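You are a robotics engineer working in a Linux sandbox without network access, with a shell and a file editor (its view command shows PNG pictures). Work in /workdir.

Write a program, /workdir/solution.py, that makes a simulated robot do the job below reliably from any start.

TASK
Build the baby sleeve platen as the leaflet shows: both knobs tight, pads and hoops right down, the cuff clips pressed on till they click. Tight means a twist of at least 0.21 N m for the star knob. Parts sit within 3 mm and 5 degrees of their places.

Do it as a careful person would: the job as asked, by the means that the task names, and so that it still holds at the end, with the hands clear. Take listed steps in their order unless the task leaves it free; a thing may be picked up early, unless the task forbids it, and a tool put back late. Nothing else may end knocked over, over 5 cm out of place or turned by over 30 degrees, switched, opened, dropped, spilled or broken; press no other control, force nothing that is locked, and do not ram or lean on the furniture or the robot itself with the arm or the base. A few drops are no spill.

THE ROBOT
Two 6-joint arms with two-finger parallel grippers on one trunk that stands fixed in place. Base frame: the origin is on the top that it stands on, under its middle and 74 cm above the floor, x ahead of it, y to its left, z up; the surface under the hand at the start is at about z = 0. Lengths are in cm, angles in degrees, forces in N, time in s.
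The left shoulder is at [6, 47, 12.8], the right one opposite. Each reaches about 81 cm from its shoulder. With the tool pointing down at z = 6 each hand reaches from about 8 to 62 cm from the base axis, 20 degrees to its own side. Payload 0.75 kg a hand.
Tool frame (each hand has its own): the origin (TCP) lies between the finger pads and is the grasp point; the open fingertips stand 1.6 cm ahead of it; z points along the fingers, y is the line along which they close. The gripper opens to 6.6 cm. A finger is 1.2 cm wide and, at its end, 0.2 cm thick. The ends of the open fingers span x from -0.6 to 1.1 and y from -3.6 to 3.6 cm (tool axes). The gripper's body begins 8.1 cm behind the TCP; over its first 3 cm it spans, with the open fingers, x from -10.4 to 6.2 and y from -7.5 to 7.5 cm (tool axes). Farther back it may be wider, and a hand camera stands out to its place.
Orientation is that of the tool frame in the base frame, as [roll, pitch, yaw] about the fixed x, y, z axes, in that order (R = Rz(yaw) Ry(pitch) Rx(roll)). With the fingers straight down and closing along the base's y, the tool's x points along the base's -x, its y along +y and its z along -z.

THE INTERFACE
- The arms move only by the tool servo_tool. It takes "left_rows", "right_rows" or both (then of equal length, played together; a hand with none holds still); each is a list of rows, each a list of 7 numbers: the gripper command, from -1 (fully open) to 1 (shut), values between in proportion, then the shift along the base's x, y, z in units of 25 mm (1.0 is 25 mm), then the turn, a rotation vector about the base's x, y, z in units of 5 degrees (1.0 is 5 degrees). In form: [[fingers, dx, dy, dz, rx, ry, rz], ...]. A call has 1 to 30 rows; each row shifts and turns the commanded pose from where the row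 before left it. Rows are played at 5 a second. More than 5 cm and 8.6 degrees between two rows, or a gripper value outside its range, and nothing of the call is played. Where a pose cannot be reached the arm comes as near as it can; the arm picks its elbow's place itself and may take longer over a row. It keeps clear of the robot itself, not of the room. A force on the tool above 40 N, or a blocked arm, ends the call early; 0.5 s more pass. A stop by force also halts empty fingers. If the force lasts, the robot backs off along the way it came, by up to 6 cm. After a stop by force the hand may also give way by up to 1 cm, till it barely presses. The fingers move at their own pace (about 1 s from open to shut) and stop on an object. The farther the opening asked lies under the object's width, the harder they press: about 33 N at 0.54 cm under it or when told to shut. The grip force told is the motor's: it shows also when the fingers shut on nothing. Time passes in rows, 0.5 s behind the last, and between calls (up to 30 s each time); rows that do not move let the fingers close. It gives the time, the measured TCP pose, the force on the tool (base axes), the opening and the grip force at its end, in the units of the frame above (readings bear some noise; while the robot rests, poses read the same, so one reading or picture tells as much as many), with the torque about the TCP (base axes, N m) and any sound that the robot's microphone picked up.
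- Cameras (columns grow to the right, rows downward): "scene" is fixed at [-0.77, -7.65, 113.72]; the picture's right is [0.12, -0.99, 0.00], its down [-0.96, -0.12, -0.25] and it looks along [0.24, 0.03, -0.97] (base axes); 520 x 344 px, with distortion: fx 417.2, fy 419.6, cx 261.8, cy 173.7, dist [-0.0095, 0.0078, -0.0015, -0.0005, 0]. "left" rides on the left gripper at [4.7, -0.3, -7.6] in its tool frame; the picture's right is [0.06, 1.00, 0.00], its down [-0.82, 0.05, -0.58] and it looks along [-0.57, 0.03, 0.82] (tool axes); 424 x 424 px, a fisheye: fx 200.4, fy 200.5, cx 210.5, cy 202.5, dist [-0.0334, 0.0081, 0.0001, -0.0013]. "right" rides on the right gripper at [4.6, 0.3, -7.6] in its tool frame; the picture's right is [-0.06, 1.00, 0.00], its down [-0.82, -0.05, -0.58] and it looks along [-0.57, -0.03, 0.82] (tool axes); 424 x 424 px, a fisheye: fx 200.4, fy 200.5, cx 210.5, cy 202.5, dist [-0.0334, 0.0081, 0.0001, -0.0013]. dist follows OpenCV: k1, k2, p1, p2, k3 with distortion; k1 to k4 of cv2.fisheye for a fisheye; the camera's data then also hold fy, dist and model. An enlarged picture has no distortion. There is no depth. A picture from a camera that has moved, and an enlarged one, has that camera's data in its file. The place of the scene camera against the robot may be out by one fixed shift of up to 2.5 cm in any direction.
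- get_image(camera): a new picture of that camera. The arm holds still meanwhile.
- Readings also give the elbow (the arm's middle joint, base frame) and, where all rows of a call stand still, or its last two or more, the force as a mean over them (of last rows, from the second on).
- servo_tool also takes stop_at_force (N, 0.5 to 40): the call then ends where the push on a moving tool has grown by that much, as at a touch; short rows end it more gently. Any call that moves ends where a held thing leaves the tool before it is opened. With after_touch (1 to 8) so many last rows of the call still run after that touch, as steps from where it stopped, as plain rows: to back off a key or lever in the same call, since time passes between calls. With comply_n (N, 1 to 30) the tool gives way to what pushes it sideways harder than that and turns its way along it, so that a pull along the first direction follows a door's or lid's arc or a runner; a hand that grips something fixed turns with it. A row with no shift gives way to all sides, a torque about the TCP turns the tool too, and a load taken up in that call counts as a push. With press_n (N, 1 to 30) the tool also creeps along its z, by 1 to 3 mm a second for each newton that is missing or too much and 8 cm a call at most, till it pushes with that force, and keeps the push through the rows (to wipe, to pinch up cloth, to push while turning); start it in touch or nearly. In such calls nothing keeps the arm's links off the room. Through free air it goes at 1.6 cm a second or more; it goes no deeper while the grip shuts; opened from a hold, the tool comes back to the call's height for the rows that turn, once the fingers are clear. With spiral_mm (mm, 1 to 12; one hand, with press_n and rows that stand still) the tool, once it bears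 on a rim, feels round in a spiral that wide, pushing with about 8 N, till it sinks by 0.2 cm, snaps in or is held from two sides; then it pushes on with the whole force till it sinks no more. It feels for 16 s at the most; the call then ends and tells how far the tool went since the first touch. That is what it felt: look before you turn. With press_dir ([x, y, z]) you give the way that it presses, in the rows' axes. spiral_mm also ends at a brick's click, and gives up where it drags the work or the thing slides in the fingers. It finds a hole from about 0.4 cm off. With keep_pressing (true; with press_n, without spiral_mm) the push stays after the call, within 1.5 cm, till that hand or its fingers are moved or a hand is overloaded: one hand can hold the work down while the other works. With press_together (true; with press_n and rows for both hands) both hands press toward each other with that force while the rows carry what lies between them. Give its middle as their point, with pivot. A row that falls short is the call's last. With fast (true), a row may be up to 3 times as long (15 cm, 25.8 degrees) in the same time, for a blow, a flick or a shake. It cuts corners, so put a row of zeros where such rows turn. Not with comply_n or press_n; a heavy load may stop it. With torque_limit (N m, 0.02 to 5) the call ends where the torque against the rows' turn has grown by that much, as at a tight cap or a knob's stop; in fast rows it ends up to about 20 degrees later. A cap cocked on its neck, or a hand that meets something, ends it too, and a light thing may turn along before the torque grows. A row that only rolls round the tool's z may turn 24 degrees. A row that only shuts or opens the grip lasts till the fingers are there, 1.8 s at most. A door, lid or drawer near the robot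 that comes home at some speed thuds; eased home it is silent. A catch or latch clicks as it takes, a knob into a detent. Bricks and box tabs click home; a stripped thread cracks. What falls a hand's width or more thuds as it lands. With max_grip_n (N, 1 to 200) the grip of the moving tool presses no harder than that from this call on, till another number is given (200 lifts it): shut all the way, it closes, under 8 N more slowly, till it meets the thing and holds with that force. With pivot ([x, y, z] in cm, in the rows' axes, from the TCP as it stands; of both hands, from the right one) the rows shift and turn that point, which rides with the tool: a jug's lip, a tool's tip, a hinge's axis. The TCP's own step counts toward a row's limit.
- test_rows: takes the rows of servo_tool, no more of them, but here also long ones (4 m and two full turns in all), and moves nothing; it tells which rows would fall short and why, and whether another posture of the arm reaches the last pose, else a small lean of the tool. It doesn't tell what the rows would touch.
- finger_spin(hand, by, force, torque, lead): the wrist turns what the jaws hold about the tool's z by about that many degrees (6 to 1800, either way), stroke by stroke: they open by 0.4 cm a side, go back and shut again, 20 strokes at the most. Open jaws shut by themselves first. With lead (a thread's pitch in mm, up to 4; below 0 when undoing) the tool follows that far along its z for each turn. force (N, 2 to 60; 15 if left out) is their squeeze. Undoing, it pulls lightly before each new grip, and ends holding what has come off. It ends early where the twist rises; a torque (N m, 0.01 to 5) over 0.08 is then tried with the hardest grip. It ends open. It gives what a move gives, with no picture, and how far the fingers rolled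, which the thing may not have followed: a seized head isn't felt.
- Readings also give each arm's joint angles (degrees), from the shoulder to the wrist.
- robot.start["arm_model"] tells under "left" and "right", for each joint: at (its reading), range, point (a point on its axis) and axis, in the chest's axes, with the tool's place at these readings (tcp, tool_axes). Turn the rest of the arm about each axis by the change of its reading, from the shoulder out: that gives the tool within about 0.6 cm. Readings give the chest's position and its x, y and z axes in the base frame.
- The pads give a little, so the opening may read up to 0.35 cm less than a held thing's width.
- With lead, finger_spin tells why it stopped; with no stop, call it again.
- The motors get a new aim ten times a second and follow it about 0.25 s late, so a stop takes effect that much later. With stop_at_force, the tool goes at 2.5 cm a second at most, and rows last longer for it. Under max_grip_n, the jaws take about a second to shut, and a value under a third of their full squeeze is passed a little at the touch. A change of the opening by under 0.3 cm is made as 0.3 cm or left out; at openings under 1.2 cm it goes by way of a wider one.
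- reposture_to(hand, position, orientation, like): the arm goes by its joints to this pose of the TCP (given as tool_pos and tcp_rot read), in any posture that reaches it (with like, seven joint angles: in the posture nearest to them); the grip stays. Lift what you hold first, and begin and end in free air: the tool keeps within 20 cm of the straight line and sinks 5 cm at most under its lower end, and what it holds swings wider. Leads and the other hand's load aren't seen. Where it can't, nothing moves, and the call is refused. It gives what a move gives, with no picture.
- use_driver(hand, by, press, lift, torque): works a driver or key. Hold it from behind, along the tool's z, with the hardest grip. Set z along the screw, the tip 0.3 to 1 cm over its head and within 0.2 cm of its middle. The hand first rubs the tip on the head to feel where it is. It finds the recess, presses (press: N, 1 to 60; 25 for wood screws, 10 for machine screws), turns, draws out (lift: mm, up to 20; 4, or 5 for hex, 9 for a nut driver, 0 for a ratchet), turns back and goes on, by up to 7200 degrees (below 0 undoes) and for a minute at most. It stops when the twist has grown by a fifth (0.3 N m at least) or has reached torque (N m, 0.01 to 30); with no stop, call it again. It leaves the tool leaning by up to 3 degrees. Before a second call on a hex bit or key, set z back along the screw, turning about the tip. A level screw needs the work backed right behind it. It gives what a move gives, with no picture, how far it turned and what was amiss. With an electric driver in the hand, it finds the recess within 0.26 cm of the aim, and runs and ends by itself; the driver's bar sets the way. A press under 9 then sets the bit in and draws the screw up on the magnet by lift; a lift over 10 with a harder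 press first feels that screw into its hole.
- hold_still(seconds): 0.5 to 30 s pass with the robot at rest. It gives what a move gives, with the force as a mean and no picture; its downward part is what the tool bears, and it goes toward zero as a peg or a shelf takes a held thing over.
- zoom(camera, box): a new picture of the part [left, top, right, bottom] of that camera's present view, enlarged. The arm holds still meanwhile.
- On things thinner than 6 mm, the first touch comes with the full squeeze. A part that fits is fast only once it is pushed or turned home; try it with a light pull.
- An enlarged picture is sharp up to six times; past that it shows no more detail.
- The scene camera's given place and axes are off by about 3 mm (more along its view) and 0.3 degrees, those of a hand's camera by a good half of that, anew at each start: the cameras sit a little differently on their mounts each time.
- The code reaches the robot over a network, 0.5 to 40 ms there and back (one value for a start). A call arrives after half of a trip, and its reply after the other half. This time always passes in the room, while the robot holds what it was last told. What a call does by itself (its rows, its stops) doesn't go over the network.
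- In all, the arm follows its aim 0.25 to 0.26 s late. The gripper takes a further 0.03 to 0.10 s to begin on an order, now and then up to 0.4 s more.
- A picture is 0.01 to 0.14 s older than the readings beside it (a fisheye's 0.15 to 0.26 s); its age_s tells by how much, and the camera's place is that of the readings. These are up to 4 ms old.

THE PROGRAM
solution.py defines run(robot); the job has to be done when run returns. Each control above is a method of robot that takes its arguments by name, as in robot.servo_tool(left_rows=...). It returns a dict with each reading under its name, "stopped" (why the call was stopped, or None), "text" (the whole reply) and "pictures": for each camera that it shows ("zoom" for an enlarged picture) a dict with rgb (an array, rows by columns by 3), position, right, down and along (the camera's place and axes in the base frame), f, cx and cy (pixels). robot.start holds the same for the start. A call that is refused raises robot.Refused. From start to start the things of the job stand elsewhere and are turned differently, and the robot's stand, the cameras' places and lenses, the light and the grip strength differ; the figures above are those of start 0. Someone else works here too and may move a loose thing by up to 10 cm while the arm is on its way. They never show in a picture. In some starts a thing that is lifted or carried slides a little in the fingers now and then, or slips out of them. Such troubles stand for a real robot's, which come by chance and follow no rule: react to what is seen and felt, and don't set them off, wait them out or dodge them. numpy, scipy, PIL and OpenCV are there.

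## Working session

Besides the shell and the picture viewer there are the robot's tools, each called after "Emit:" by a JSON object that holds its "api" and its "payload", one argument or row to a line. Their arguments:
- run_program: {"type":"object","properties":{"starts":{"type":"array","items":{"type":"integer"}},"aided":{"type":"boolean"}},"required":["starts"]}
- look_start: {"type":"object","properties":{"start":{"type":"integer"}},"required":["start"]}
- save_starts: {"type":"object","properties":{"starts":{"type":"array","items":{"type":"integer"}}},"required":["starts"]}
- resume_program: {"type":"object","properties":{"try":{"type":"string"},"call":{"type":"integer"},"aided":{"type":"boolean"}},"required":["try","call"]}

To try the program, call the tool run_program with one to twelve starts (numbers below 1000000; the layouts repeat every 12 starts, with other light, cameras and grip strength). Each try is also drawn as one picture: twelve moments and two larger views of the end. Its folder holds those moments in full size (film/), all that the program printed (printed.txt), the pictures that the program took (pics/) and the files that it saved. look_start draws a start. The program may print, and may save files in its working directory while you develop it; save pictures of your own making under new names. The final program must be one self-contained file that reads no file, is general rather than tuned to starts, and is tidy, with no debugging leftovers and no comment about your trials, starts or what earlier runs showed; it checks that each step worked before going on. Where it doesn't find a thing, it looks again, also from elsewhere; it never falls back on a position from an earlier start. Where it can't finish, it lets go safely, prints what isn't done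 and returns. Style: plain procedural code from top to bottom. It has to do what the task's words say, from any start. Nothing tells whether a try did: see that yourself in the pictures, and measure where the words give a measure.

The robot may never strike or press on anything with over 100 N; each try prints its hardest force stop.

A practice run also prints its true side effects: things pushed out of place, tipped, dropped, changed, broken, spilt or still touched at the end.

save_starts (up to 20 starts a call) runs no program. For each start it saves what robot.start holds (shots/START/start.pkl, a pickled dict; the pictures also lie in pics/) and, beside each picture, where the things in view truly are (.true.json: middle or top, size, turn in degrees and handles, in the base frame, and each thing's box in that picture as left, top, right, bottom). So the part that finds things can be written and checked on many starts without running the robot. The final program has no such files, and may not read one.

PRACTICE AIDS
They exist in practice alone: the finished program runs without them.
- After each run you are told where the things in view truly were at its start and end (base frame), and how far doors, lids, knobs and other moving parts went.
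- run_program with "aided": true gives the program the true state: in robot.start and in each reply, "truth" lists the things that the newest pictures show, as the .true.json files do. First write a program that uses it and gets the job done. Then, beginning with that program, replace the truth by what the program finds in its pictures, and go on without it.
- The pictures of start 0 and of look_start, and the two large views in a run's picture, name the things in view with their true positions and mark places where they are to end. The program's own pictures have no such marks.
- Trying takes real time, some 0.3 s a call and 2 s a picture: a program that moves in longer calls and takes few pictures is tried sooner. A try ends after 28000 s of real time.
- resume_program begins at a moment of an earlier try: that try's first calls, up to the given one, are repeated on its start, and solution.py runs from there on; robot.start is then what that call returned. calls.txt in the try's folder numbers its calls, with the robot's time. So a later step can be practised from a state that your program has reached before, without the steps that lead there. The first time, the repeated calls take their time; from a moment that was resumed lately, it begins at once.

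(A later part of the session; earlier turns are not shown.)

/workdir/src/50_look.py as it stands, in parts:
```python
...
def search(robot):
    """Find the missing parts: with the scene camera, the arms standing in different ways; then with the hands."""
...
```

```bash
cd /workdir; cat src/50_look.py src/60_plan.py
```

```text
# ---------------------------------------------------------------- looking with a hand's camera

gains = {}                              # white balance of each camera
TILE = 120                              # side of an enlarged part of a hand's picture
SLIPS = ((0, 0, 0), (0, 0, 8), (0, 0, -8), (1, 0, 0), (-1, 0, 0), (0, 0.6, 0), (0, 0, 18), (0, 0, -18))     # x, z, pitch
FLAT = spread(1, 1, 0.25, 0.8, 0.8, 10)  # how a part on the table may differ from a first guess


def take(robot, camera, box=None):
    if box is None:
        now.update(robot.get_image(camera=camera))
    else:
        now.update(robot.zoom(camera=camera, box=[int(round(edge)) for edge in box]))
    pic = now['pictures'][camera if box is None else 'zoom']
    if camera not in gains and table_colour(pic['rgb']) is not None:
        gains[camera] = white_gains(pic['rgb'])
    return balanced(pic, gains.get(camera, 1.0))


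def camera_pose(pic):
    T = pose(*pic['position'])
    T[:3, :3] = Rotation.from_matrix(np.c_[pic['right'], pic['down'], pic['along']]).as_matrix()
    return T


def stamp(hand, pics, T):
    """Give a hand's pictures the place that its camera has with the tool at T, and the robot's solids."""
    fingers = np.array([finger_solid(side, now[hand + '_grip_width']) for side in (1, -1)])
    solids = np.concatenate([placed(fingers, T, 0.06), trunk_solids(), arm_solids(other(hand), joints(other(hand)))])
    right, down, along, position = (T @ arms[hand]['camera'])[:3].T
    for pic in pics:
        pic.update(right=right, down=down, along=along, position=position, robot=solids)


def photograph(robot, hand, points=()):
    """The hand's picture, and enlarged ones round these points."""
    pics, centres = [take(robot, hand)], []
    stamp(hand, pics, tool(hand))
    middle_pixel = np.array([pics[0]['cx'], pics[0]['cy']])
    for point in points:
        out = project(pics[0], np.array(point)) - middle_pixel
        centre = middle_pixel + out * min(1, 140 / size(out))
        if size(out) < 200 and all(np.abs(centre - c).max() > 0.35 * TILE for c in centres):
            centres.append(centre)
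            pics.append(take(robot, hand, [*centre - TILE / 2, *centre + TILE / 2]))
    stamp(hand, pics, tool(hand))
    return pics


def find_fingers(robot, hand):
    """Correct the camera's place on the gripper by where it sees the open fingers."""
    set_fingers(robot, hand, OPEN)
    T = tool(hand)
    pics = photograph(robot, hand, apply(T, [(0.4, 3.5, 1), (0.4, -3.5, 1)]))
    for pic in pics:
        pic['robot'] = NO_SOLIDS
    seen, _, share, count = fit_pose(pics, [('fingers', pose())], T, spread(0.2, 0.2, 0.25, 0.01, 0.01, 0.01, axes=T),
                                     NO_SOLIDS, (0.7, 0.4, 0.2, 0.1, 0.06))
    print('  fingers', hand, (inv(T) @ seen)[:3, 3].round(2), round(share, 2), count)  # dev
    if share > 0.6:
        arms[hand]['camera'] = inv(seen) @ T @ arms[hand]['camera']
    return share > 0.6


def load_solids(hand, T):
    load = arms[hand]['load']
    return NO_SOLIDS if load is None else placed(SHAPES[load['kind']]['solids'], T @ load['grip'], 0.12)


def orient(hand, pics, guess=np.eye(4)):
    """Learn the arm's errors from the known parts in its picture.

    Gives what is left over: the motion that takes known poses to where the pictures show them."""
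    T = tool(hand)
    origin = pose(*apply(T, (0, 0, 3))[:2])
    near = [part for part in resting() if part['kind'] != 'leaflet' and size(part['pose'][:2, 3] - origin[:2, 3]) < 22 + T[2, 3] / 2]
    group = [(part['kind'], inv(origin) @ part['pose']) for part in near]
    blockers = np.concatenate([load_solids(hand, T), solids_of([p for p in resting() if p['kind'] == 'leaflet'])])
    reaches = (0.7, 0.35, 0.15) if arms[hand]['calibrated'] else (1.2, 0.6, 0.3, 0.15)
    seen, doubt, share, count = fit_pose(pics[:1], group, guess @ origin, spread(0.7, 0.7, 0.7, 2, 2, 2), blockers, reaches)
    print('  orient', hand, gap(seen, origin).round(2), round(share, 2), count, 'sd', np.sqrt(np.diag(doubt)).round(2))  # dev
    record('orient', hand, pics, [(group, seen)], q=joints(hand), seen=inv(T) @ seen, origin=origin, doubt=doubt, share=share)  # dev
    if share < 0.4 or count < 40 or not learn(hand, seen, origin, 2 * doubt + spread(0.12, 0.12, 0.1, 0.3, 0.3, 0.35)):
        return None
    stamp(hand, pics, tool(hand))
    return tool(hand) @ inv(T) @ seen @ inv(origin)


def look(robot, hand, points=()):
    """Pictures from where the hand is, and the motion that takes known poses to where they show them."""
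    pics = photograph(robot, hand, points)
    left_over = orient(hand, pics)
    return pics, np.eye(4) if left_over is None else left_over


def measure(hand, view, part):
    """Where a loose part is in the view, or None if it is not about where it was."""
    pics, left_over = view
    kind, blockers = part['kind'], np.concatenate([solids_of(resting(part), left_over), load_solids(hand, tool(hand))])
    expected = left_over @ part['pose']
    starts = variants(kind, expected) if kind == 'knob' else [expected]
    T, _, share, count = max((fit_pose(pics, [(kind, pose())], S, FLAT, blockers, (0.9, 0.5, 0.25, 0.12, 0.07)) for S in starts),
                             key=lambda fit: fit[2])
    print('  measure', kind, gap(expected, T).round(2), round(share, 2), count)  # dev
    record('measure', hand, pics, [([(kind, pose())], T)], blockers)  # dev
    if share < 0.55 or count < 25:
        return None
    T = min(alike(kind, T), key=lambda S: size(gap(S, expected)[3:]))
    part['pose'] = laid(kind, inv(left_over) @ T)
    return T


def measure_load(hand, pics):
    """Note how the part lies between the fingers.  Tells whether it could be made out."""
    load, T = arms[hand]['load'], tool(hand)
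    shapes, doubt = [(load['kind'], load['grip'])], spread(0.4, 0.1, 0.4, 1.5, 5, 1.5, axes=T)
    best = fit_pose(pics, shapes, T, doubt, NO_SOLIDS, (0.12, 0.08, 0.05))
    for k, (x, z, pitch) in enumerate(SLIPS):
        if best[2] > (0.75 if k else 0.88):
            break
        fit = fit_pose(pics, shapes, T @ pose(x, 0, z, pitch=pitch), doubt, NO_SOLIDS, (0.6, 0.3, 0.15, 0.08, 0.05))
        best = fit if fit[2] > best[2] + 0.02 else best
    seen, doubt, share, count = best
    print('  load', load['kind'], gap(np.eye(4), inv(T) @ seen).round(2), round(share, 2), count, np.sqrt(np.diag(doubt))[3:].round(2), k)  # dev
    record('load', hand, pics, [(shapes, seen)], tool=T)  # dev
    if share > 0.45 and count > 25:
        load['grip'] = inv(T) @ seen @ load['grip']
    return share > 0.45 and count > 25


def find_again(hand, view, part, radius=14):
    """Search the view for a part that is not where it was.  It counts as lost if it isn't there."""
    pics, left_over = view
    centre = apply(part['pose'], middle(part['kind']))[:2]
    found = find(pics, part['kind'], centre - radius, centre + radius, solids_of(resting(part), left_over), 1, FLAT)
    part['pose'] = laid(part['kind'], inv(left_over) @ found[0]) if found else None


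def vantage(hand, target, height, yaws):
    """Clear joints from which the hand's camera looks at the target, with the tool at the first yaw that does."""
    poses = np.array([pose(*target[:2], height, yaw) @ pose(back, pitch=pitch, roll=180)
                      for yaw in yaws for back, pitch in ((6, 0), (6, 20), (0, 0), (12, 20), (0, -20))])
    q = solve(hand, poses)
    good = (leeway(hand, q) > 3) & (clearance(hand, q, obstacles(hand), tool_balls(hand)) > 4)
    return q[good.argmax()] if good.any() else None


def calibrate(robot, hand):
    """Learn an arm's errors from looks at the base and the parts round it, with the tool turned different ways."""
    base, side, looks = the('base'), arms[hand]['side'], 0
    for turned, out, height in ((0, 0, 20), (90, 0, 14), (-90, 8, 14), (0, 22, 14)):
        yaws = side * (60 + turned + np.array([0, 25, -25, 50, -50]))
        q = vantage(hand, base['pose'][:3, 3] + [2, side * out, 0], height, yaws)
        if q is None:
            continue
        travel(robot, hand, q)
        pics, guess = photograph(robot, hand), np.eye(4)
        if looks < 2:
            centre = base['pose'][:2, 3]
            found = find(pics, 'base', centre - 16, centre + 16, NO_SOLIDS, 1, spread(2, 2, 2, 5, 5, 10))
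            guess = found[0] @ inv(base['pose']) if found else guess
        looks += orient(hand, pics, guess) is not None
    if looks < 2:
        raise Trouble("the %s hand's camera can't make out the base" % hand)
    arms[hand]['calibrated'] = True


# ---------------------------------------------------------------- searching the table

TABLE = np.array([[-12, -62], [68, 62]])
SCENE_TILE = np.array([150, 100])
scene = dict(lift=None)         # the error of the scene camera's height, once it is known


def missing():
    return [part for part in parts if part['pose'] is None]


def find_missing(pics, left_over=np.eye(4), low=TABLE[0], high=TABLE[1]):
    for kind in dict.fromkeys(part['kind'] for part in missing()):
        lost = [part for part in missing() if part['kind'] == kind]
        bounds = (np.maximum(low, (35, -35)), np.minimum(high, (68, 35))) if kind == 'leaflet' else (low, high)
        if (bounds[1] - bounds[0]).min() > 10:
            for part, T in zip(lost, find(pics, kind, *bounds, solids_of(resting(), left_over), len(lost), FLAT)):
                part['pose'] = laid(kind, inv(left_over) @ T)


def scene_pictures(robot):
    """The scene camera's picture, and enlarged ones that cover the table."""
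    pics = [take(robot, 'scene')]
    pixels = project(pics[0], lattice((*TABLE[:, 0], *TABLE[:, 1], 0, 0), 6))
    low, high = np.maximum(pixels.min(0), 0), np.minimum(pixels.max(0), pics[0]['rgb'].shape[1::-1])
    counts = np.ceil((high - low - 10) / (SCENE_TILE - 10)).astype(int)
    for corner in itertools.product(*map(np.linspace, low, high - SCENE_TILE, counts)):
        if ((pixels > corner) & (pixels < corner + SCENE_TILE)).all(1).sum() > 3:
            pics.append(take(robot, 'scene', [*corner, *corner + SCENE_TILE]))
    solids = np.concatenate([trunk_solids(), *[arm_solids(hand, joints(hand)) for hand in HANDS]])
    for pic in pics:
        pic['robot'] = solids
    if scene['lift'] is None:
        found = find(pics, 'base', *TABLE, NO_SOLIDS, 1, spread(1, 1, 1.5, 0.3, 0.3, 10))
        scene['lift'] = found[0][2, 3] if found else None
    for pic in pics:
        pic['position'] = pic['position'] - [0, 0, scene['lift'] or 0]
    return pics


def stand_aside(robot, eye, spots, wanted):
    """Put each arm where it hides least of the wanted spots from the eye.  Tells which stay hidden."""
    covered = np.zeros(len(spots), bool)
    for hand in HANDS:
        q = np.array([stance + [arms[hand]['side'] * swing, 0, 0, 0, 0, 0] for stance in STANCES[:2] for swing in (0, 15, -30, -60)])
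        q = q[clearance(hand, q, obstacles(hand), tool_balls(hand)) > 1]
        shadows = [hidden(eye, spots, arm_solids(hand, stance)) for stance in q]
        best = np.argmin([wanted[mask].sum() for mask in shadows])
        travel(robot, hand, q[best])
        covered |= shadows[best]
    return covered


def search(robot):
    """Find the missing parts: with the scene camera, the arms standing in different ways; then with the hands."""
    spots = lattice((0, 58, -52, 52, 0, 0), 4)
    wanted = np.ones(len(spots))
    for _ in range(3):
        if not missing():
            return
        covered = stand_aside(robot, scene['eye'], spots, wanted)
        wanted[~covered] *= 0.1
        pics = scene_pictures(robot)
        if scene['lift'] is not None:
            find_missing(pics)
        record('scene', 'scene', pics[:1], [([(p['kind'], p['pose']) for p in resting()], pose())])  # dev
    for hand, (x, y) in itertools.product(HANDS, ((18, 22), (40, 35), (38, 8), (18, 2), (24, 45))):
        if not missing() or the('base')['pose'] is None:
            return
        make_ready(robot, hand)
        target = np.array([x, y * arms[hand]['side']])
        q = vantage(hand, target, 22, (0, 45, -45, 90, -90, 135, -135))
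        if q is not None:
            travel(robot, hand, q)
            find_missing(*look(robot, hand), target - 25, target + 25)


def make_ready(robot, hand):
    """Give this hand the table, and see that its errors are known."""
    park(robot, other(hand))
    for _ in range(2):
        if not arms[hand]['fingers found']:
            arms[hand]['fingers found'] = find_fingers(robot, hand)
        if not arms[hand]['calibrated']:
            calibrate(robot, hand)


# ---------------------------------------------------------------- holds and seats

def hold(width, point, yaw, pitch, cost=0.0, gape=2.0, lead=0.36, builds=True):
    """A way to take a part that is so wide: the tool's pose on it, with the fingertips' middle at the point.

    builds tells whether the part can be built in from this hold."""
    return dict(pose=pose(*point, yaw, pitch, 180) @ pose(-lead, 0, -TIP), width=width,
                gape=min(width + gape, OPEN), cost=cost, builds=builds)


def across(width, places, tip):
    """Holds across a long part, at these places along it, with the fingertips so high."""
    return [hold(width, (x, 0, tip + 0.5 * np.sin(np.radians(abs(pitch)))), yaw, pitch, 0.5 * k + (pitch / 17) ** 2)
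            for k, x in enumerate(places) for yaw in (0, 180) for pitch in (0, 15, -15, 30, -30)]


def clip_holds():
    """By the ends of the tab when it stands; by the ends of the body at any slant."""
    holds = [hold(2.46, (0, 0, 1.8), yaw, pitch, abs(pitch) / 8) for yaw in (0, 180) for pitch in (0, 15, -15)]
    for yaw, pitch in itertools.product((0, 180), (45, -45, 52, -52, 90, -90, 70, -70, 110, -110, 0, 20, -20)):
        tip = apply(pose(0, 0, 0.8, yaw, pitch), (0, 0, -0.3))
        holds.append(hold(5.2, tip, yaw, pitch, 1.0, builds=False))
    return holds


HOLDS = dict(riser=across(2.8, (2.0, -1.0), 1.0), bed=across(4.0, (-1.0, -4.0), 0.6), bar=across(2.4, (0.0,), 0.25),
             pad=across(3.0, (0.0,), 0.3), hoop=across(5.8, (0.0,), 0.3), clip=clip_holds(),
             knob=[hold(2.8, (0, 0, 1.0), yaw, pitch, abs(pitch) / 15, lead=0, builds=pitch == 0)
                   for yaw in range(0, 360, 36) for pitch in (0, 25, -25)])


def seat_rule(seats, on, entry, keys, stages, slack=0.35):
    """Where a kind goes (poses on the base) and what guides it there.

    It meets its guides entry cm above its seat, at the keys (x, y on the part).  It is
    lowered to each of the stages (heights) in turn, and may then be slack cm too high."""
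    return dict(seats=seats, on=on, entry=entry, keys=np.c_[keys, np.zeros(len(keys))], stages=stages, slack=slack)


BED_X, DECK = STUD_X - BED_HOLE, PLATE + RISER
RULES = dict(
    riser=seat_rule([pose(STUD_X - 8, y, PLATE) for y in ROWS], 'base', STUD_TOP - PLATE, [(8, 0), (1.7, 0)], (4.6, 3.2, 0)),
    bed=seat_rule([pose(BED_X, y, DECK) for y in ROWS], 'base', STUD_TOP - DECK, [(BED_HOLE, 0), (5.3, 0)], (1.6, 0)),
    bar=seat_rule([pose(STUD_X, 0, DECK + BED, 90)], 'base', STUD_TOP - DECK - BED, [(ROW_Y, 0), (-ROW_Y, 0)], (1.2, 0)),
    knob=seat_rule([pose(STUD_X, y, DECK + BED + BAR) for y in ROWS], 'base', STUD_TOP - DECK - BED - BAR, [(0, 0)], (0.7,)),
    pad=seat_rule([pose(BED_X + POCKET_X, y, DECK + 1.0) for y in ROWS], 'bed', RIM - 1.0, [(6, 0), (-6, 0)], (0.2,)),
    hoop=seat_rule([pose(BED_X + POCKET_X, y, DECK + BED) for y in ROWS], 'bed', RIM - BED + 0.3, [(7, 0), (-7, 0)], (0,)),
    clip=seat_rule([pose(BED_X + PEG_X, y, DECK + BED) for y in ROWS], 'bed', RIM - BED, [(0, 1.8), (0, -1.8)], (0.4,)))
BUILT = np.array([block(-16.5, 10.75, -7.7, 7.7, 0, 8)])        # the room that the finished platen takes
OVER = 8.0                                                      # height of the hand over its work when it travels


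def loose(kind):
    return [part for part in resting() if part['kind'] == kind and part['seat'] is None]


def built(kind):
    return [part for part in parts if part['kind'] == kind and part['seat'] is not None]


def free_seats(kind):
    return [seat for seat in RULES[kind]['seats'] if all(size(gap(seat, part['seat'])[:3]) > 2 for part in built(kind))]


def support_of(kind, seat):
    if RULES[kind]['on'] == 'base':
        return the('base')
    return min(built('bed'), key=lambda bed: abs(bed['seat'][1, 3] - seat[1, 3]))


# ---------------------------------------------------------------- planning

def pose_costs(hand, poses, opening, solids, touched=NO_SOLIDS):
    """How awkward each tool pose is, with the way down to it; infinite where it can't be taken.

    Only the fingertips may come near the table and the touched solids."""
    q, over = solve(hand, poses), solve(hand, pose(z=OVER) @ poses)
    free = np.minimum(leeway(hand, q), leeway(hand, over))
    good = (free > 1.5) & (poses[:, 2, 2] < -0.55)
    costs = np.full(len(poses), np.inf)
    if good.any():
        balls = gripper_balls(opening)
        room = np.min([clearance(hand, q[good], solids, balls, table=False), clearance(hand, over[good], solids, balls) - 1,
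                       clearance(hand, q[good], touched, balls[balls[:, 3] > 0.2])], 0)
        stretch = np.linalg.norm(poses[good, :3, 3] - arms[hand]['shoulder'], axis=1)
        costs[good] = np.where(room > 0.2, 3 * ramp(room, 1.5, 0) + 2 * ramp(free[good], 8, 0) + stretch / 25, np.inf)
    return costs


def hold_costs(kind, poses, solids, touched=NO_SOLIDS, building=False):
    """Costs of holding a part at each of the poses: an array by pose, hand and hold."""
    poses = np.reshape(poses, (-1, 4, 4))
    costs = np.full((len(poses), 2, len(HOLDS[kind])), np.inf)
    for (i, hand), (k, way) in itertools.product(enumerate(HANDS), enumerate(HOLDS[kind])):
        if len(poses) and (way['builds'] or not building):
            costs[:, i, k] = pose_costs(hand, poses @ way['pose'], way['gape'], solids, touched) + way['cost'] * (1 if building else 0.3)
    return costs


def fixed_solids(*but):
    return np.concatenate([solids_of(resting(*but)), trunk_solids()])


def seat_costs(kind, seat, part=None):
    """Costs of building a part in at a seat: an array by the seat's equal poses, hand and hold."""
    support = support_of(kind, seat)
    goals = alike(kind, raised(the('base')['pose'] @ seat, RULES[kind]['stages'][-1]))
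    return hold_costs(kind, goals, fixed_solids(part, support), solids_of([support]), building=True)


def free_places(part, site):
    """A spread of poses at which a part can be put down, away from other parts and the platen's site."""
    kind, solids = part['kind'], np.concatenate([fixed_solids(part), placed(BUILT, site, 1.0)])
    spots = lattice((16, 48, -44, 44, 0, 0), 4)
    turns = np.array([pose(yaw=yaw) @ rest @ pose(*-middle(kind) * (1, 1, 0))
                      for rest in SHAPES[kind]['rests'] for yaw in range(0, 360 // SHAPES[kind]['symmetry'] * len(SHAPES[kind]['rests']), 30)])
    poses = np.array([pose(*spot) for spot in spots])[:, None] @ turns
    hulls = np.einsum('sthi,pi->stph', poses[..., :3, :3], SHAPES[kind]['hull']) + poses[..., None, :3, 3]
    room = np.array([distances(hull, solids).min(-1) for hull in hulls]).clip(max=6) - np.abs(spots[:, :1] - 32) / 20
    chosen = []
    for x, y in itertools.product((24, 40), (-36, -18, 0, 18, 36)):
        near = np.nonzero((np.abs(spots[:, :2] - (x, y)) <= 9).all(1))[0]
        chosen += [poses[near[s], t] for t, s in enumerate(room[near].argmax(0)) if room[near[s], t] > 1.2]
    return np.reshape(chosen, (-1, 4, 4))


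def plan_carry(part, seat, staged):
    """The next carry that takes a part toward its seat, as (cost, hand, hold, pose to reach, whether that is the seat)."""
    kind, solids = part['kind'], fixed_solids(part)
    taking, building = hold_costs(kind, part['pose'], solids)[0], seat_costs(kind, seat, part)
    total = taking + building
    k, i, j = np.unravel_index(total.argmin(), total.shape)
    best = (total.min(), HANDS[i], HOLDS[kind][j], alike(kind, seat)[k], True)
    if not staged or best[0] < np.inf or taking.min() == np.inf:
        return best
    places = free_places(part, the('base')['pose'])
    there, onward = hold_costs(kind, places, solids), building.min(0)
    if not len(places):
        return best
    for _ in range(3):
        from_place = (there + onward).min((1, 2)) + 8
        by_place = there + from_place[:, None, None]
        onward = np.minimum(onward, by_place.min(0))
    total = taking + by_place
    k, i, j = np.unravel_index(total.argmin(), total.shape)
    return total.min(), HANDS[i], HOLDS[kind][j], places[k], False


def plan_step(kind):
    """Which loose part of a kind to move next, its seat, and the carry."""
    choices = list(itertools.product(loose(kind), free_seats(kind)))
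    for staged in (False, True):
        plans = [plan_carry(part, seat, staged) for part, seat in choices]
        costs = np.minimum([plan[0] for plan in plans], 50)
        best = np.argmin(costs + 0.9 * costs[::-1] * (len(costs) == 4))
        print('  plan', kind, staged, costs.round(1), best)  # dev
        if plans[best][0] < np.inf:
            return choices[best][0], plans[best]
    return choices[0][0], None
```

```bash
cd /workdir; cat src/70_act.py src/80_setup.py dev/hook.py dev/e11.py build.sh pl.sh; cat dev/v.py
```

```text
# ---------------------------------------------------------------- taking and putting down

FINGERTIP = (0.36, 0, TIP)


def key_points(part, T):
    return apply(T, np.vstack([middle(part['kind']), RULES[part['kind']]['keys']]))


def holding(hand):
    load = arms[hand]['load']
    return load is not None and abs(now[hand + '_grip_width'] - load['width']) < 0.6


def check_load(hand, pics):
    kind = arms[hand]['load']['kind']
    if not holding(hand):
        raise Trouble('the %s slipped out of the fingers' % kind)
    if not measure_load(hand, pics):
        raise Trouble("can't make out the %s in the fingers" % kind)


def look_at_load(robot, hand):
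    part = arms[hand]['load']
    check_load(hand, photograph(robot, hand, key_points(part, tool(hand) @ part['grip'])))


def rise(robot, hand, height):
    stopped = shift(robot, hand, raised(tool(hand), height))
    if stopped:
        raise Trouble(stopped)


def pick(robot, hand, part, way):
    """Take a loose part by this hold, and lift it."""
    kind = part['kind']
    set_fingers(robot, hand, way['gape'])
    travel(robot, hand, solve(hand, raised(part['pose'] @ way['pose'], OVER)))
    top = apply(part['pose'], SHAPES[kind]['hull'])[:, 2].max()
    for height in (top + 1.2 - apply(part['pose'] @ way['pose'], FINGERTIP)[2], 0, None):
        view = look(robot, hand, [apply(part['pose'], middle(kind))])
        seen = measure(hand, view, part)
        if seen is None:
            find_again(hand, view, part)
            raise Trouble('the %s is not where it was' % kind)
        if height is not None:
            steer(robot, hand, raised(seen @ way['pose'], height), FINGERTIP, 0.15 if height else 0.08)
    print('  at grasp', gap(seen @ way['pose'], tool(hand)).round(2))  # dev
    part.update(grip=inv(tool(hand)) @ seen, width=way['width'])
    part['grip'][1, 3] -= apply(part['grip'], middle(kind))[1]
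    width = set_fingers(robot, hand, 0)
    print('  width', width, now[hand + '_finger_force'])  # dev
    if abs(width - way['width']) > 0.5:
        raise Trouble('the fingers missed the %s' % kind)
    arms[hand]['load'] = part
    rise(robot, hand, OVER)
    look_at_load(robot, hand)
    print('  grip vs hold', gap(inv(way['pose']), part['grip']).round(2))  # dev


def let_go(robot, hand):
    part = arms[hand]['load']
    set_fingers(robot, hand, part['width'] + 1.0)
    arms[hand]['load'] = None
    rise(robot, hand, 5)
    set_fingers(robot, hand, OPEN)


def lower(robot, hand, goal, limit=7.0):
    """Take the tool down to the goal in short steps, or till it bears on something.  Gives the height left."""
    for _ in range(int(gap(goal, tool(hand))[2] / 0.8) + 4):
        left = gap(goal, tool(hand))[2]
        if left < 0.08:
            break
        stopped = shift(robot, hand, raised(goal, max(left - 0.9, -0.05)), 0.5, touch=3.5, rest=0)
        print('    lower', gap(goal, tool(hand)).round(2), now[hand + '_wrist_force'], stopped)  # dev
        if stopped or push(hand) > limit:
            break
    return gap(goal, tool(hand))[2]


def put_down(robot, hand, place):
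    """Set what the hand holds down on the table."""
    part = arms[hand]['load']
    travel(robot, hand, solve(hand, raised(place @ inv(part['grip']), OVER)))
    pics, left_over = look(robot, hand)
    check_load(hand, pics)
    goal = left_over @ place @ inv(part['grip'])
    steer(robot, hand, raised(goal, 1.0), within=0.3)
    lower(robot, hand, raised(goal, -0.1), 12)
    part['pose'] = laid(part['kind'], place)
    let_go(robot, hand)


# ---------------------------------------------------------------- building in

FINE = (0.3, 0.15, 0.08, 0.05)
NUDGES = ((0, 0), (0, 0), (0.18, 0), (-0.18, 0), (0, 0.18), (0, -0.18))      # where to try when a part won't go on


def move_assembly(T):
    the('base')['pose'] = T
    for part in parts:
        if part['seat'] is not None:
            part['pose'] = T @ part['seat']


def guides(kind, T):
    return apply(raised(T, RULES[kind]['entry']), RULES[kind]['keys'])


def support_shapes(kind, seat):
    """The part that guides a kind to its seat, and its shape as a group in the seat's frame."""
    support = support_of(kind, seat)
    nominal = np.eye(4) if support['seat'] is None else support['seat']
    return support, [(support['kind'], inv(seat) @ nominal)]


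def best_view(hand, kind, seat, near):
    """The tool pose beside near from which the camera tells most about the seat's guides."""
    support, ((name, S),) = support_shapes(kind, seat)
    T, solids = the('base')['pose'] @ seat, solids_of(resting(support))
    poses = np.array([pose(*turn([0, 0, heading(T)]) @ step) @ near for step in lattice((-6, 6, -6, 6, 0, 0), 3)])
    q = solve(hand, poses)
    poses = poses[(leeway(hand, q) > 1) & (clearance(hand, q, obstacles(hand), tool_balls(hand)) > 1.5)]
    costs = []
    for P in poses:
        pic = dict(arms[hand]['lens'])
        stamp(hand, [pic], P)
        blockers = np.concatenate([pic['robot'], solids, load_solids(hand, P), placed(SHAPES[name]['solids'], T @ S, -0.03)])
        _, points, uv, normal = seen_edges(pic, SHAPES[name]['edges'], T @ S, blockers)
        variance = 0
        for guide in guides(kind, T):
            rows = edge_rows(pic, points, uv, normal, guide)[1]
            variance += np.trace(np.linalg.inv(np.linalg.inv(spread(0.3, 0.3, 0.2, 0.5, 0.5, 1.5)) + rows.T @ rows / 3)[:2, :2])
        costs.append(variance / len(RULES[kind]['keys']) + (0.007 * size(gap(near, P)[:3])) ** 2)
    print('  view', len(poses) and (gap(near, poses[np.argmin(costs)])[:2].round(1), np.sqrt(min(costs)).round(2)))  # dev
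    return poses[np.argmin(costs)] if costs else near


def fit_seat(hand, pics, kind, seat, expected, doubt, reaches=FINE):
    """The seat's pose as the pictures show it, its covariance, and whether it could be made out."""
    support, shapes = support_shapes(kind, seat)
    seen_as_known = expected @ inv(the('base')['pose'] @ seat)
    blockers = np.concatenate([solids_of(resting(support), seen_as_known), load_solids(hand, tool(hand))])
    seen, found, share, count = fit_pose(pics, shapes, expected, doubt, blockers, reaches)
    record('support', hand, pics, [(shapes, seen)], blockers)  # dev
    print('  support', gap(expected, seen).round(2), round(share, 2), count, np.sqrt(np.diag(found)).round(2))  # dev
    return (seen, found, True) if share > 0.5 and count > 25 else (expected, doubt, False)


def sight_seat(robot, hand, kind, seat):
    """Look at a seat from where it shows best.  Gives its pose as seen, and the covariance."""
    base, part = the('base'), arms[hand]['load']
    near = raised(base['pose'] @ seat, RULES[kind]['entry'] + 3.5) @ inv(part['grip'])
    travel(robot, hand, solve(hand, best_view(hand, kind, seat, near)))
    pics, left_over = look(robot, hand, [*guides(kind, base['pose'] @ seat), *key_points(part, tool(hand) @ part['grip'])])
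    check_load(hand, pics)
    seen, doubt, made_out = fit_seat(hand, pics, kind, seat, left_over @ base['pose'] @ seat,
                                     spread(0.4, 0.4, 0.12, 0.35, 0.35, 2), (0.6, *FINE))
    if not made_out:
        raise Trouble("can't make out the seat of the %s" % kind)
    if RULES[kind]['on'] == 'base':
        move_assembly(laid('base', inv(left_over) @ seen @ inv(seat)))
    return seen, doubt


def misfit(kind, state):
    """How far a part's keys lie beside their guides at most, and how high the highest is, given its pose on the seat."""
    keys = RULES[kind]['keys']
    off = apply(state, keys) - keys
    print('  state', off.round(2).tolist(), gap(np.eye(4), state)[3:].round(1))  # dev
    return np.linalg.norm(off[:, :2], axis=1).max(), off[:, 2].max()


def slide_on(robot, hand, seat):
    """Lower the held part onto its guides.  Gives the seat's pose as seen."""
    part = arms[hand]['load']
    kind = part['kind']
    rule = RULES[kind]
    for nudge in NUDGES:
        seen, doubt = sight_seat(robot, hand, kind, seat)
        steer(robot, hand, raised(seen, rule['entry'] + 1.3) @ inv(part['grip']), within=0.3)
        pics = photograph(robot, hand, [*guides(kind, seen), *key_points(part, tool(hand) @ part['grip'])])
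        check_load(hand, pics)
        seen = fit_seat(hand, pics, kind, seat, seen, 2 * doubt + spread(0.04, 0.04, 0.04, 0.1, 0.1, 0.1))[0]
        aim = seen @ pose(*nudge)
        steer(robot, hand, raised(aim, rule['entry'] + 0.3) @ inv(part['grip']), apply(part['grip'], rule['keys'].mean(0)), 0.05)
        for height in rule['stages']:
            lower(robot, hand, raised(aim, height) @ inv(part['grip']))
            look_at_load(robot, hand)
            beside, above = misfit(kind, inv(seen) @ tool(hand) @ part['grip'])
            if beside > 0.45 or above > height + rule['slack']:
                break
        else:
            return seen
        rise(robot, hand, rule['entry'] + 2 - min(above, rule['entry']))
    raise Trouble("the %s won't go onto its seat" % kind)


def inspect(robot, hand, part):
    """How far a built-in part lies beside and above its seat, as seen from where the hand is."""
    kind, seat = part['kind'], part['seat']
    pics, left_over = look(robot, hand, key_points(part, part['pose']))
    seen, _, made_out = fit_seat(hand, pics, kind, seat, left_over @ part['pose'], spread(0.3, 0.3, 0.1, 0.3, 0.3, 1.5), (0.6, *FINE))
    blockers = solids_of(resting(part), seen @ inv(part['pose']))
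    starts = variants(kind, seen) if kind == 'knob' else [seen]
    T, _, share, count = max((fit_pose(pics, [(kind, pose())], S, spread(0.2, 0.2, 0.3, 2, 2, 10), blockers, FINE) for S in starts),
                             key=lambda fit: fit[2])
    record('inspect', hand, pics, [([(kind, pose())], T)], blockers)  # dev
    print('  inspect', kind, round(share, 2), count)  # dev
    return misfit(kind, inv(seen) @ T) if made_out and share > 0.5 and count > 25 else (np.inf, np.inf)


def build_in(robot, hand, seat):
    part = arms[hand]['load']
    seen = slide_on(robot, hand, seat)
    if part['kind'] == 'knob':
        screw_down(robot, hand, seen)
    part.update(seat=seat, pose=the('base')['pose'] @ seat)
    let_go(robot, hand)
    inspect(robot, hand, part)


# ---------------------------------------------------------------- the job

KIT = dict(base=1, leaflet=1, bed=2, hoop=2, riser=2, bar=1, pad=2, knob=2, clip=2)


def set_up(robot):
    now.update(robot.start)
    parts[:] = [dict(kind=kind, pose=None, seat=None) for kind, count in KIT.items() for _ in range(count)]
    scene.update(eye=np.array(now['pictures']['scene']['position']), lift=None)
    gains.clear()
    forget_errors()
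    for hand in HANDS:
        set_up_arm(hand)


# ---- dev hooks
import pickle, time
np.set_printoptions(suppress=True, precision=2, linewidth=200)
LOG = []
SAVE_PICS = True


def draw_fit(p, fits, blockers=(), sc=1.5, reach=.1):
    im = cv2.resize(p['rgb'][:, :, ::-1], None, fx=sc, fy=sc, interpolation=cv2.INTER_CUBIC)
    solids = np.concatenate([p['robot'], np.reshape(blockers, (-1, 6, 4))] + [placed(SHAPES[k]['solids'], T @ S, -.03) for shapes, T in fits for k, S in shapes])
    for shapes, T in fits:
        for k, S in shapes:
            i, pt, uv, n = seen_edges(p, SHAPES[k]['edges'], T @ S, solids)
            i, f, n, s, ok = match_edges(p, SHAPES[k]['edges'], SHAPES[k]['colour'], T @ S, solids, reach)
            good = ok & (np.linalg.norm(f - uv, axis=1) < np.hypot(.8, .035 * s))
            for u, g in zip(uv, good):
                cv2.circle(im, (int(((u[0] + .5) * sc - .5) * 16), int(((u[1] + .5) * sc - .5) * 16)), 12, (0, 255, 255) if g else (255, 0, 255), -1, cv2.LINE_AA, 4)
    return im


def record(what, hand, pics, fits, blockers=(), **kw):
    n = len(LOG)
    LOG.append(dict(what=what, hand=hand, fits=fits, blockers=blockers, t=now['t'], truth=now.get('truth'), **kw,
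                    pics=[{k: v for k, v in p.items() if k != 'img'} for p in pics] if SAVE_PICS else None))
    print('    [rec %d t=%.0f cpu=%.0f]' % (n, now['t'], time.process_time()))


def save():
    pickle.dump(dict(log=LOG, gains=gains, arms=arms, belief=belief, parts=parts), open('log.pkl', 'wb'))
def show():
    print('   NOW', {k: now[k] for k in now if k in ('stopped', 'sound')}, [l for l in now['text'].split('\n') if not l.startswith(('left_', 'right_', 'chest', 't:'))], [(now[h + '_wrist_force'], now[h + '_ft_torque'], now[h + '_grip_width']) for h in HANDS if now[h + '_tool_pos'][2] < 20])

def screw_down(robot, hand, seen):
    part = arms[hand]['load']
    for k in range(4):
        T0 = tool(hand)
        now.update(robot.finger_spin(hand=hand, by=900, force=15, torque=0.3, lead=1.0)); show()
        print('   moved', gap(T0, tool(hand)).round(2), (inv(seen) @ tool(hand))[:3, 3])
        record('spin', hand, photograph(robot, hand, [seen[:3, 3]]), [])
    arms[hand]['aim'] = joints(hand)

def run(robot):
    set_up(robot)
    try:
        search(robot)
        for kind in ('riser', 'riser', 'bed', 'bed', 'bar', 'knob', 'knob', 'pad', 'pad', 'hoop', 'hoop', 'clip', 'clip'):
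            for attempt in range(4):
                try:
                    part, plan = plan_step(kind)
                    cost, hand, way, target, final = plan
                    print('PLAN', kind, hand, final, gap(np.eye(4), way['pose']).round(1), target[:3, 3])
                    make_ready(robot, hand)
                    pick(robot, hand, part, way)
                    if final:
                        build_in(robot, hand, target)
                        break
                    put_down(robot, hand, target)
                except Trouble as trouble:
                    print('TROUBLE', trouble)
                    if arms[hand]['load']: return
                    rise(robot, hand, 5)
    finally:
        save()
#!/bin/bash
# build.sh devfile : dev build;  build.sh : final build
cd /workdir
if [ -n "$1" ]; then cat src/[0-9]*.py dev/hook.py "$@" > solution.py; else cat src/[0-9]*.py | grep -v '# dev$' > solution.py; fi
python3 -m py_compile solution.py && python3 -m pyflakes solution.py 2>/dev/null; wc -l solution.py
#!/bin/bash
# pl.sh run from to
grep -v -e '  find ' -e travel -e surprise -e orient runs/$1*/printed.txt | sed -n "/$2/,/${3:-ZZZZ}/p" | awk '/\[rec/{printf " #%s", $2; next}{printf "\n%s", $0}' | sed -e 's/  */ /g' -e 's/\[ /[/g' -e 's/ \]/]/g' -e 's/ None$//' | cut -c1-${W:-170}
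# usage: v.py run rec[:pic] ...   -> m.png
import sys,glob,pickle
exec(''.join(open(f).read() for f in sorted(glob.glob('/workdir/src/[0-9]*.py')))+open('/workdir/dev/hook.py').read())
def load(run):
    D=pickle.load(open(glob.glob(f'/workdir/runs/{run}*/log.pkl')[0],'rb'))
    gains.update(D['gains']);arms.update(D['arms']);belief.update(D['belief'])
    for e in D['log']:
        for p in e['pics'] or []: p['img']=(p['rgb']*gains[e['hand']]).astype(np.float32)
    return D
def sheet(ims,cols,name='/workdir/m.png'):
    H=max(i.shape[0] for i in ims);W=max(i.shape[1] for i in ims);cols=min(cols,len(ims))
    m=np.zeros((H*((len(ims)+cols-1)//cols),W*cols,3),np.uint8)
    for k,i in enumerate(ims): m[k//cols*H:][:i.shape[0],k%cols*W:k%cols*W+i.shape[1]]=i
    cv2.imwrite(name,m)
if __name__=='__main__':
    D=load(sys.argv[1]);ims=[];sc=1.2;cols=3;raw=False
    for a in sys.argv[2:]:
        if a[0]=='s': sc=float(a[1:]);continue
        if a[0]=='c': cols=int(a[1:]);continue
        if a=='raw': raw=not raw;continue
        n,*k=a.split(':');e=D['log'][int(n)]
        for j,p in enumerate(e['pics']):
            if k and str(j) not in k[0]: continue
            im=draw_fit(p,[] if raw else e['fits'],e['blockers'],sc);cv2.putText(im,f"{n}:{j} {e['what']}",(4,14),0,.5,(255,255,255));ims.append(im)
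    sheet(ims,cols)
```

View /workdir/start0/pics/000_scene.png

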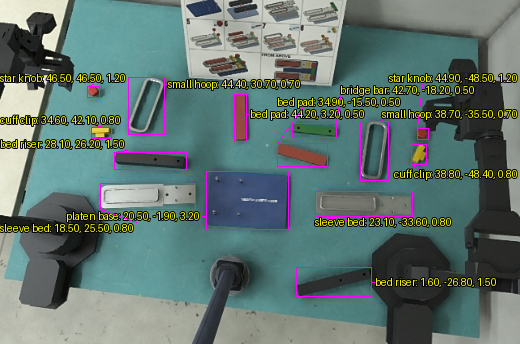

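```bash
cd /workdir; python3 - <<'E'
s=open('dev/e11.py').read()
s=s.replace("""                try:
                    part, plan""","""                try:
                    search(robot)
                    part, plan""")
open('dev/e11.py','w').write(s)
E
./build.sh dev/e11.py
```

```text
1674 solution.py
```

Emit:
{"api": "run_program", "payload": {
  "starts": [5]
}}

```text
start 5: the program crashed; ended at 739 s after 683 calls; force stops 0; side effects: none; picture: runs/022_start5/film.png
truly, at the start (base frame, cm): platen base middle [25.5, 1.7, 3.2], turned -90.0 degrees; bed riser middle [30.7, 29.5, 1.5], turned -100.0 degrees; sleeve bed middle [12.8, 26.9, 0.8], turned 57.0 degrees; bed pad middle [36.5, 8.6, 0.5], turned -89.0 degrees; small hoop middle [49.6, 29.8, 0.7], turned 84.0 degrees; bed riser middle [29.6, -20.3, 1.5], turned -96.0 degrees; sleeve bed middle [20.0, -24.3, 0.8], turned -92.0 degrees; bed pad middle [45.2, -7.7, 0.5], turned 55.0 degrees; small hoop middle [45.2, -26.1, 0.7], turned 179.0 degrees; bridge bar middle [45.6, 8.9, 0.5], turned -29.0 degrees; cuff clip middle [23.2, 50.2, 0.8], turned -135.0 degrees; star knob middle [33.2, 43.9, 1.2], turned -3.0 degrees; cuff clip middle [30.7, -34.4, 0.8], turned 153.0 degrees; star knob middle [39.1, -39.4, 1.2], turned 10.0 degrees; leaflet middle [65.8, -4.2, 13.3], turned -92.0 degrees
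truly, at the end (base frame, cm): platen base middle [24.9, 1.3, 3.2], turned -94.0 degrees; bed riser middle [20.5, 1.3, 2.5], turned -94.0 degrees; sleeve bed middle [20.7, 5.0, 4.8], turned -94.0 degrees; bed pad middle [36.5, 8.6, 0.5], turned -89.0 degrees; small hoop middle [49.6, 29.8, 0.7], turned 84.0 degrees; bed riser middle [29.3, 0.8, 2.5], turned -94.0 degrees; sleeve bed middle [29.6, 4.4, 4.8], turned -94.0 degrees; bed pad middle [29.8, 8.5, 5.9], turned 86.0 degrees; small hoop middle [45.2, -26.1, 0.7], turned 179.0 degrees; bridge bar middle [24.4, -6.9, 4.9], turned 85.0 degrees; cuff clip middle [23.2, 50.2, 0.8], turned -135.0 degrees; star knob middle [3.3, -5.1, 1.2], turned -123.0 degrees; cuff clip middle [30.7, -34.4, 0.8], turned 153.0 degrees; star knob middle [28.8, -7.2, 6.7], turned -11.0 degrees; leaflet middle [65.8, -4.2, 13.3], turned -92.0 degrees
ec 183 t=716 cpu=28]
    surprise 10.5
  measure pad [ 0.01 -0.   -0.01 -0.15 -0.07  0.02] 1.0 163
    [rec 184 t=716 cpu=28]
    steered [-0.02 -0.1  -0.1 ] [ 0.1  0.4 -0. ]
  orient right [-0.05 -0.07 -0.05  0.57  0.22 -0.54] 0.89 206 sd [0.01 0.02 0.02 0.07 0.17 0.06]
    [rec 185 t=720 cpu=28]
    surprise 4.6
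  measure pad [ 0.01  0.01 -0.02 -0.18 -0.13 -0.03] 1.0 155
    [rec 186 t=720 cpu=28]
  at grasp [ 0.03 -0.13 -0.11  0.17  0.53  0.11]
  width 2.78 32.6
  load pad [ 0.03 -0.01  0.4  -0.    0.24  0.14] 0.89 192 [0.52 0.71 0.04] 1
    [rec 187 t=723 cpu=28]
  grip vs hold [ 0.16 -0.01  0.32 -0.54  0.41  0.12]
  view (array([-3. ,  0.1]), np.float64(0.06))
  travel right [ 68.  43.  48.   4.  77. 158.] ways 1 room 2.6 2.5
  orient right [0.   0.27 0.04 0.44 0.5  1.12] 0.74 436 sd [0.01 0.02 0.01 0.1  0.11 0.05]
    [rec 188 t=726 cpu=28]
    surprise 12.5
  load pad [ 0.03 -0.   -0.02 -0.02 -0.44  0.05] 0.89 224 [0.27 0.64 0.04] 0
    [rec 189 t=726 cpu=28]
    [rec 190 t=726 cpu=28]
  support [ 0.01 -0.07 -0.   -0.08  0.16 -0.18] 0.93 269 [0.01 0.02 0.02 0.18 0.2  0.05]
    steered [ 0.08 -0.07  0.13] [ 0.1  0.  -0.2]
  load pad [-0.02  0.    0.02 -0.    0.3  -0.04] 0.87 192 [0.28 0.84 0.04] 1
    [rec 191 t=727 cpu=28]
    [rec 192 t=727 cpu=28]
  support [ 0.12 -0.02 -0.04  0.12 -0.21 -0.02] 0.47 166 [0.01 0.02 0.01 0.12 0.16 0.03]
    steered [-0.07 -0.08 -0.19] [-0.3  0.   0. ]
    lower [-0.1  -0.06  0.08  0.05  0.12 -0.08] [-0.3, -0.9, -0.9] None
  load pad [ 0.   -0.    0.02 -0.05  0.04 -0.04] 0.88 195 [0.3  0.82 0.05] 1
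    [rec 193 t=734 cpu=28]
  state [[-0.05, 0.09, 0.27], [-0.05, 0.1, 0.25]] [ 0.1 -0.1 -0.1]
  orient right [ 0.    0.2  -0.02  0.09  0.59  0.86] 0.67 791 sd [0.01 0.01 0.01 0.09 0.1  0.04]
    [rec 194 t=739 cpu=29]
    surprise 8.5
    [rec 195 t=739 cpu=29]
  support [ 0.02 -0.03 -0.01 -0.09  0.08  0.01] 0.9 763 [0.   0.01 0.01 0.11 0.11 0.02]
    [rec 196 t=739 cpu=29]
  inspect pad 0.99 276
  state [[-0.28, 0.09, 0.35], [-0.28, 0.06, 0.5]] [0.1 0.7 0.1]
  plan pad False [50.] 0
  plan pad True [50.] 0
Traceback (most recent call last):
  File "solution.py", line 1661, in run
    cost, hand, way, target, final = plan
    ^^^^^^^^^^^^^^^^^^^^^^^^^^^^^^
TypeError: cannot unpack non-iterable NoneType object
```

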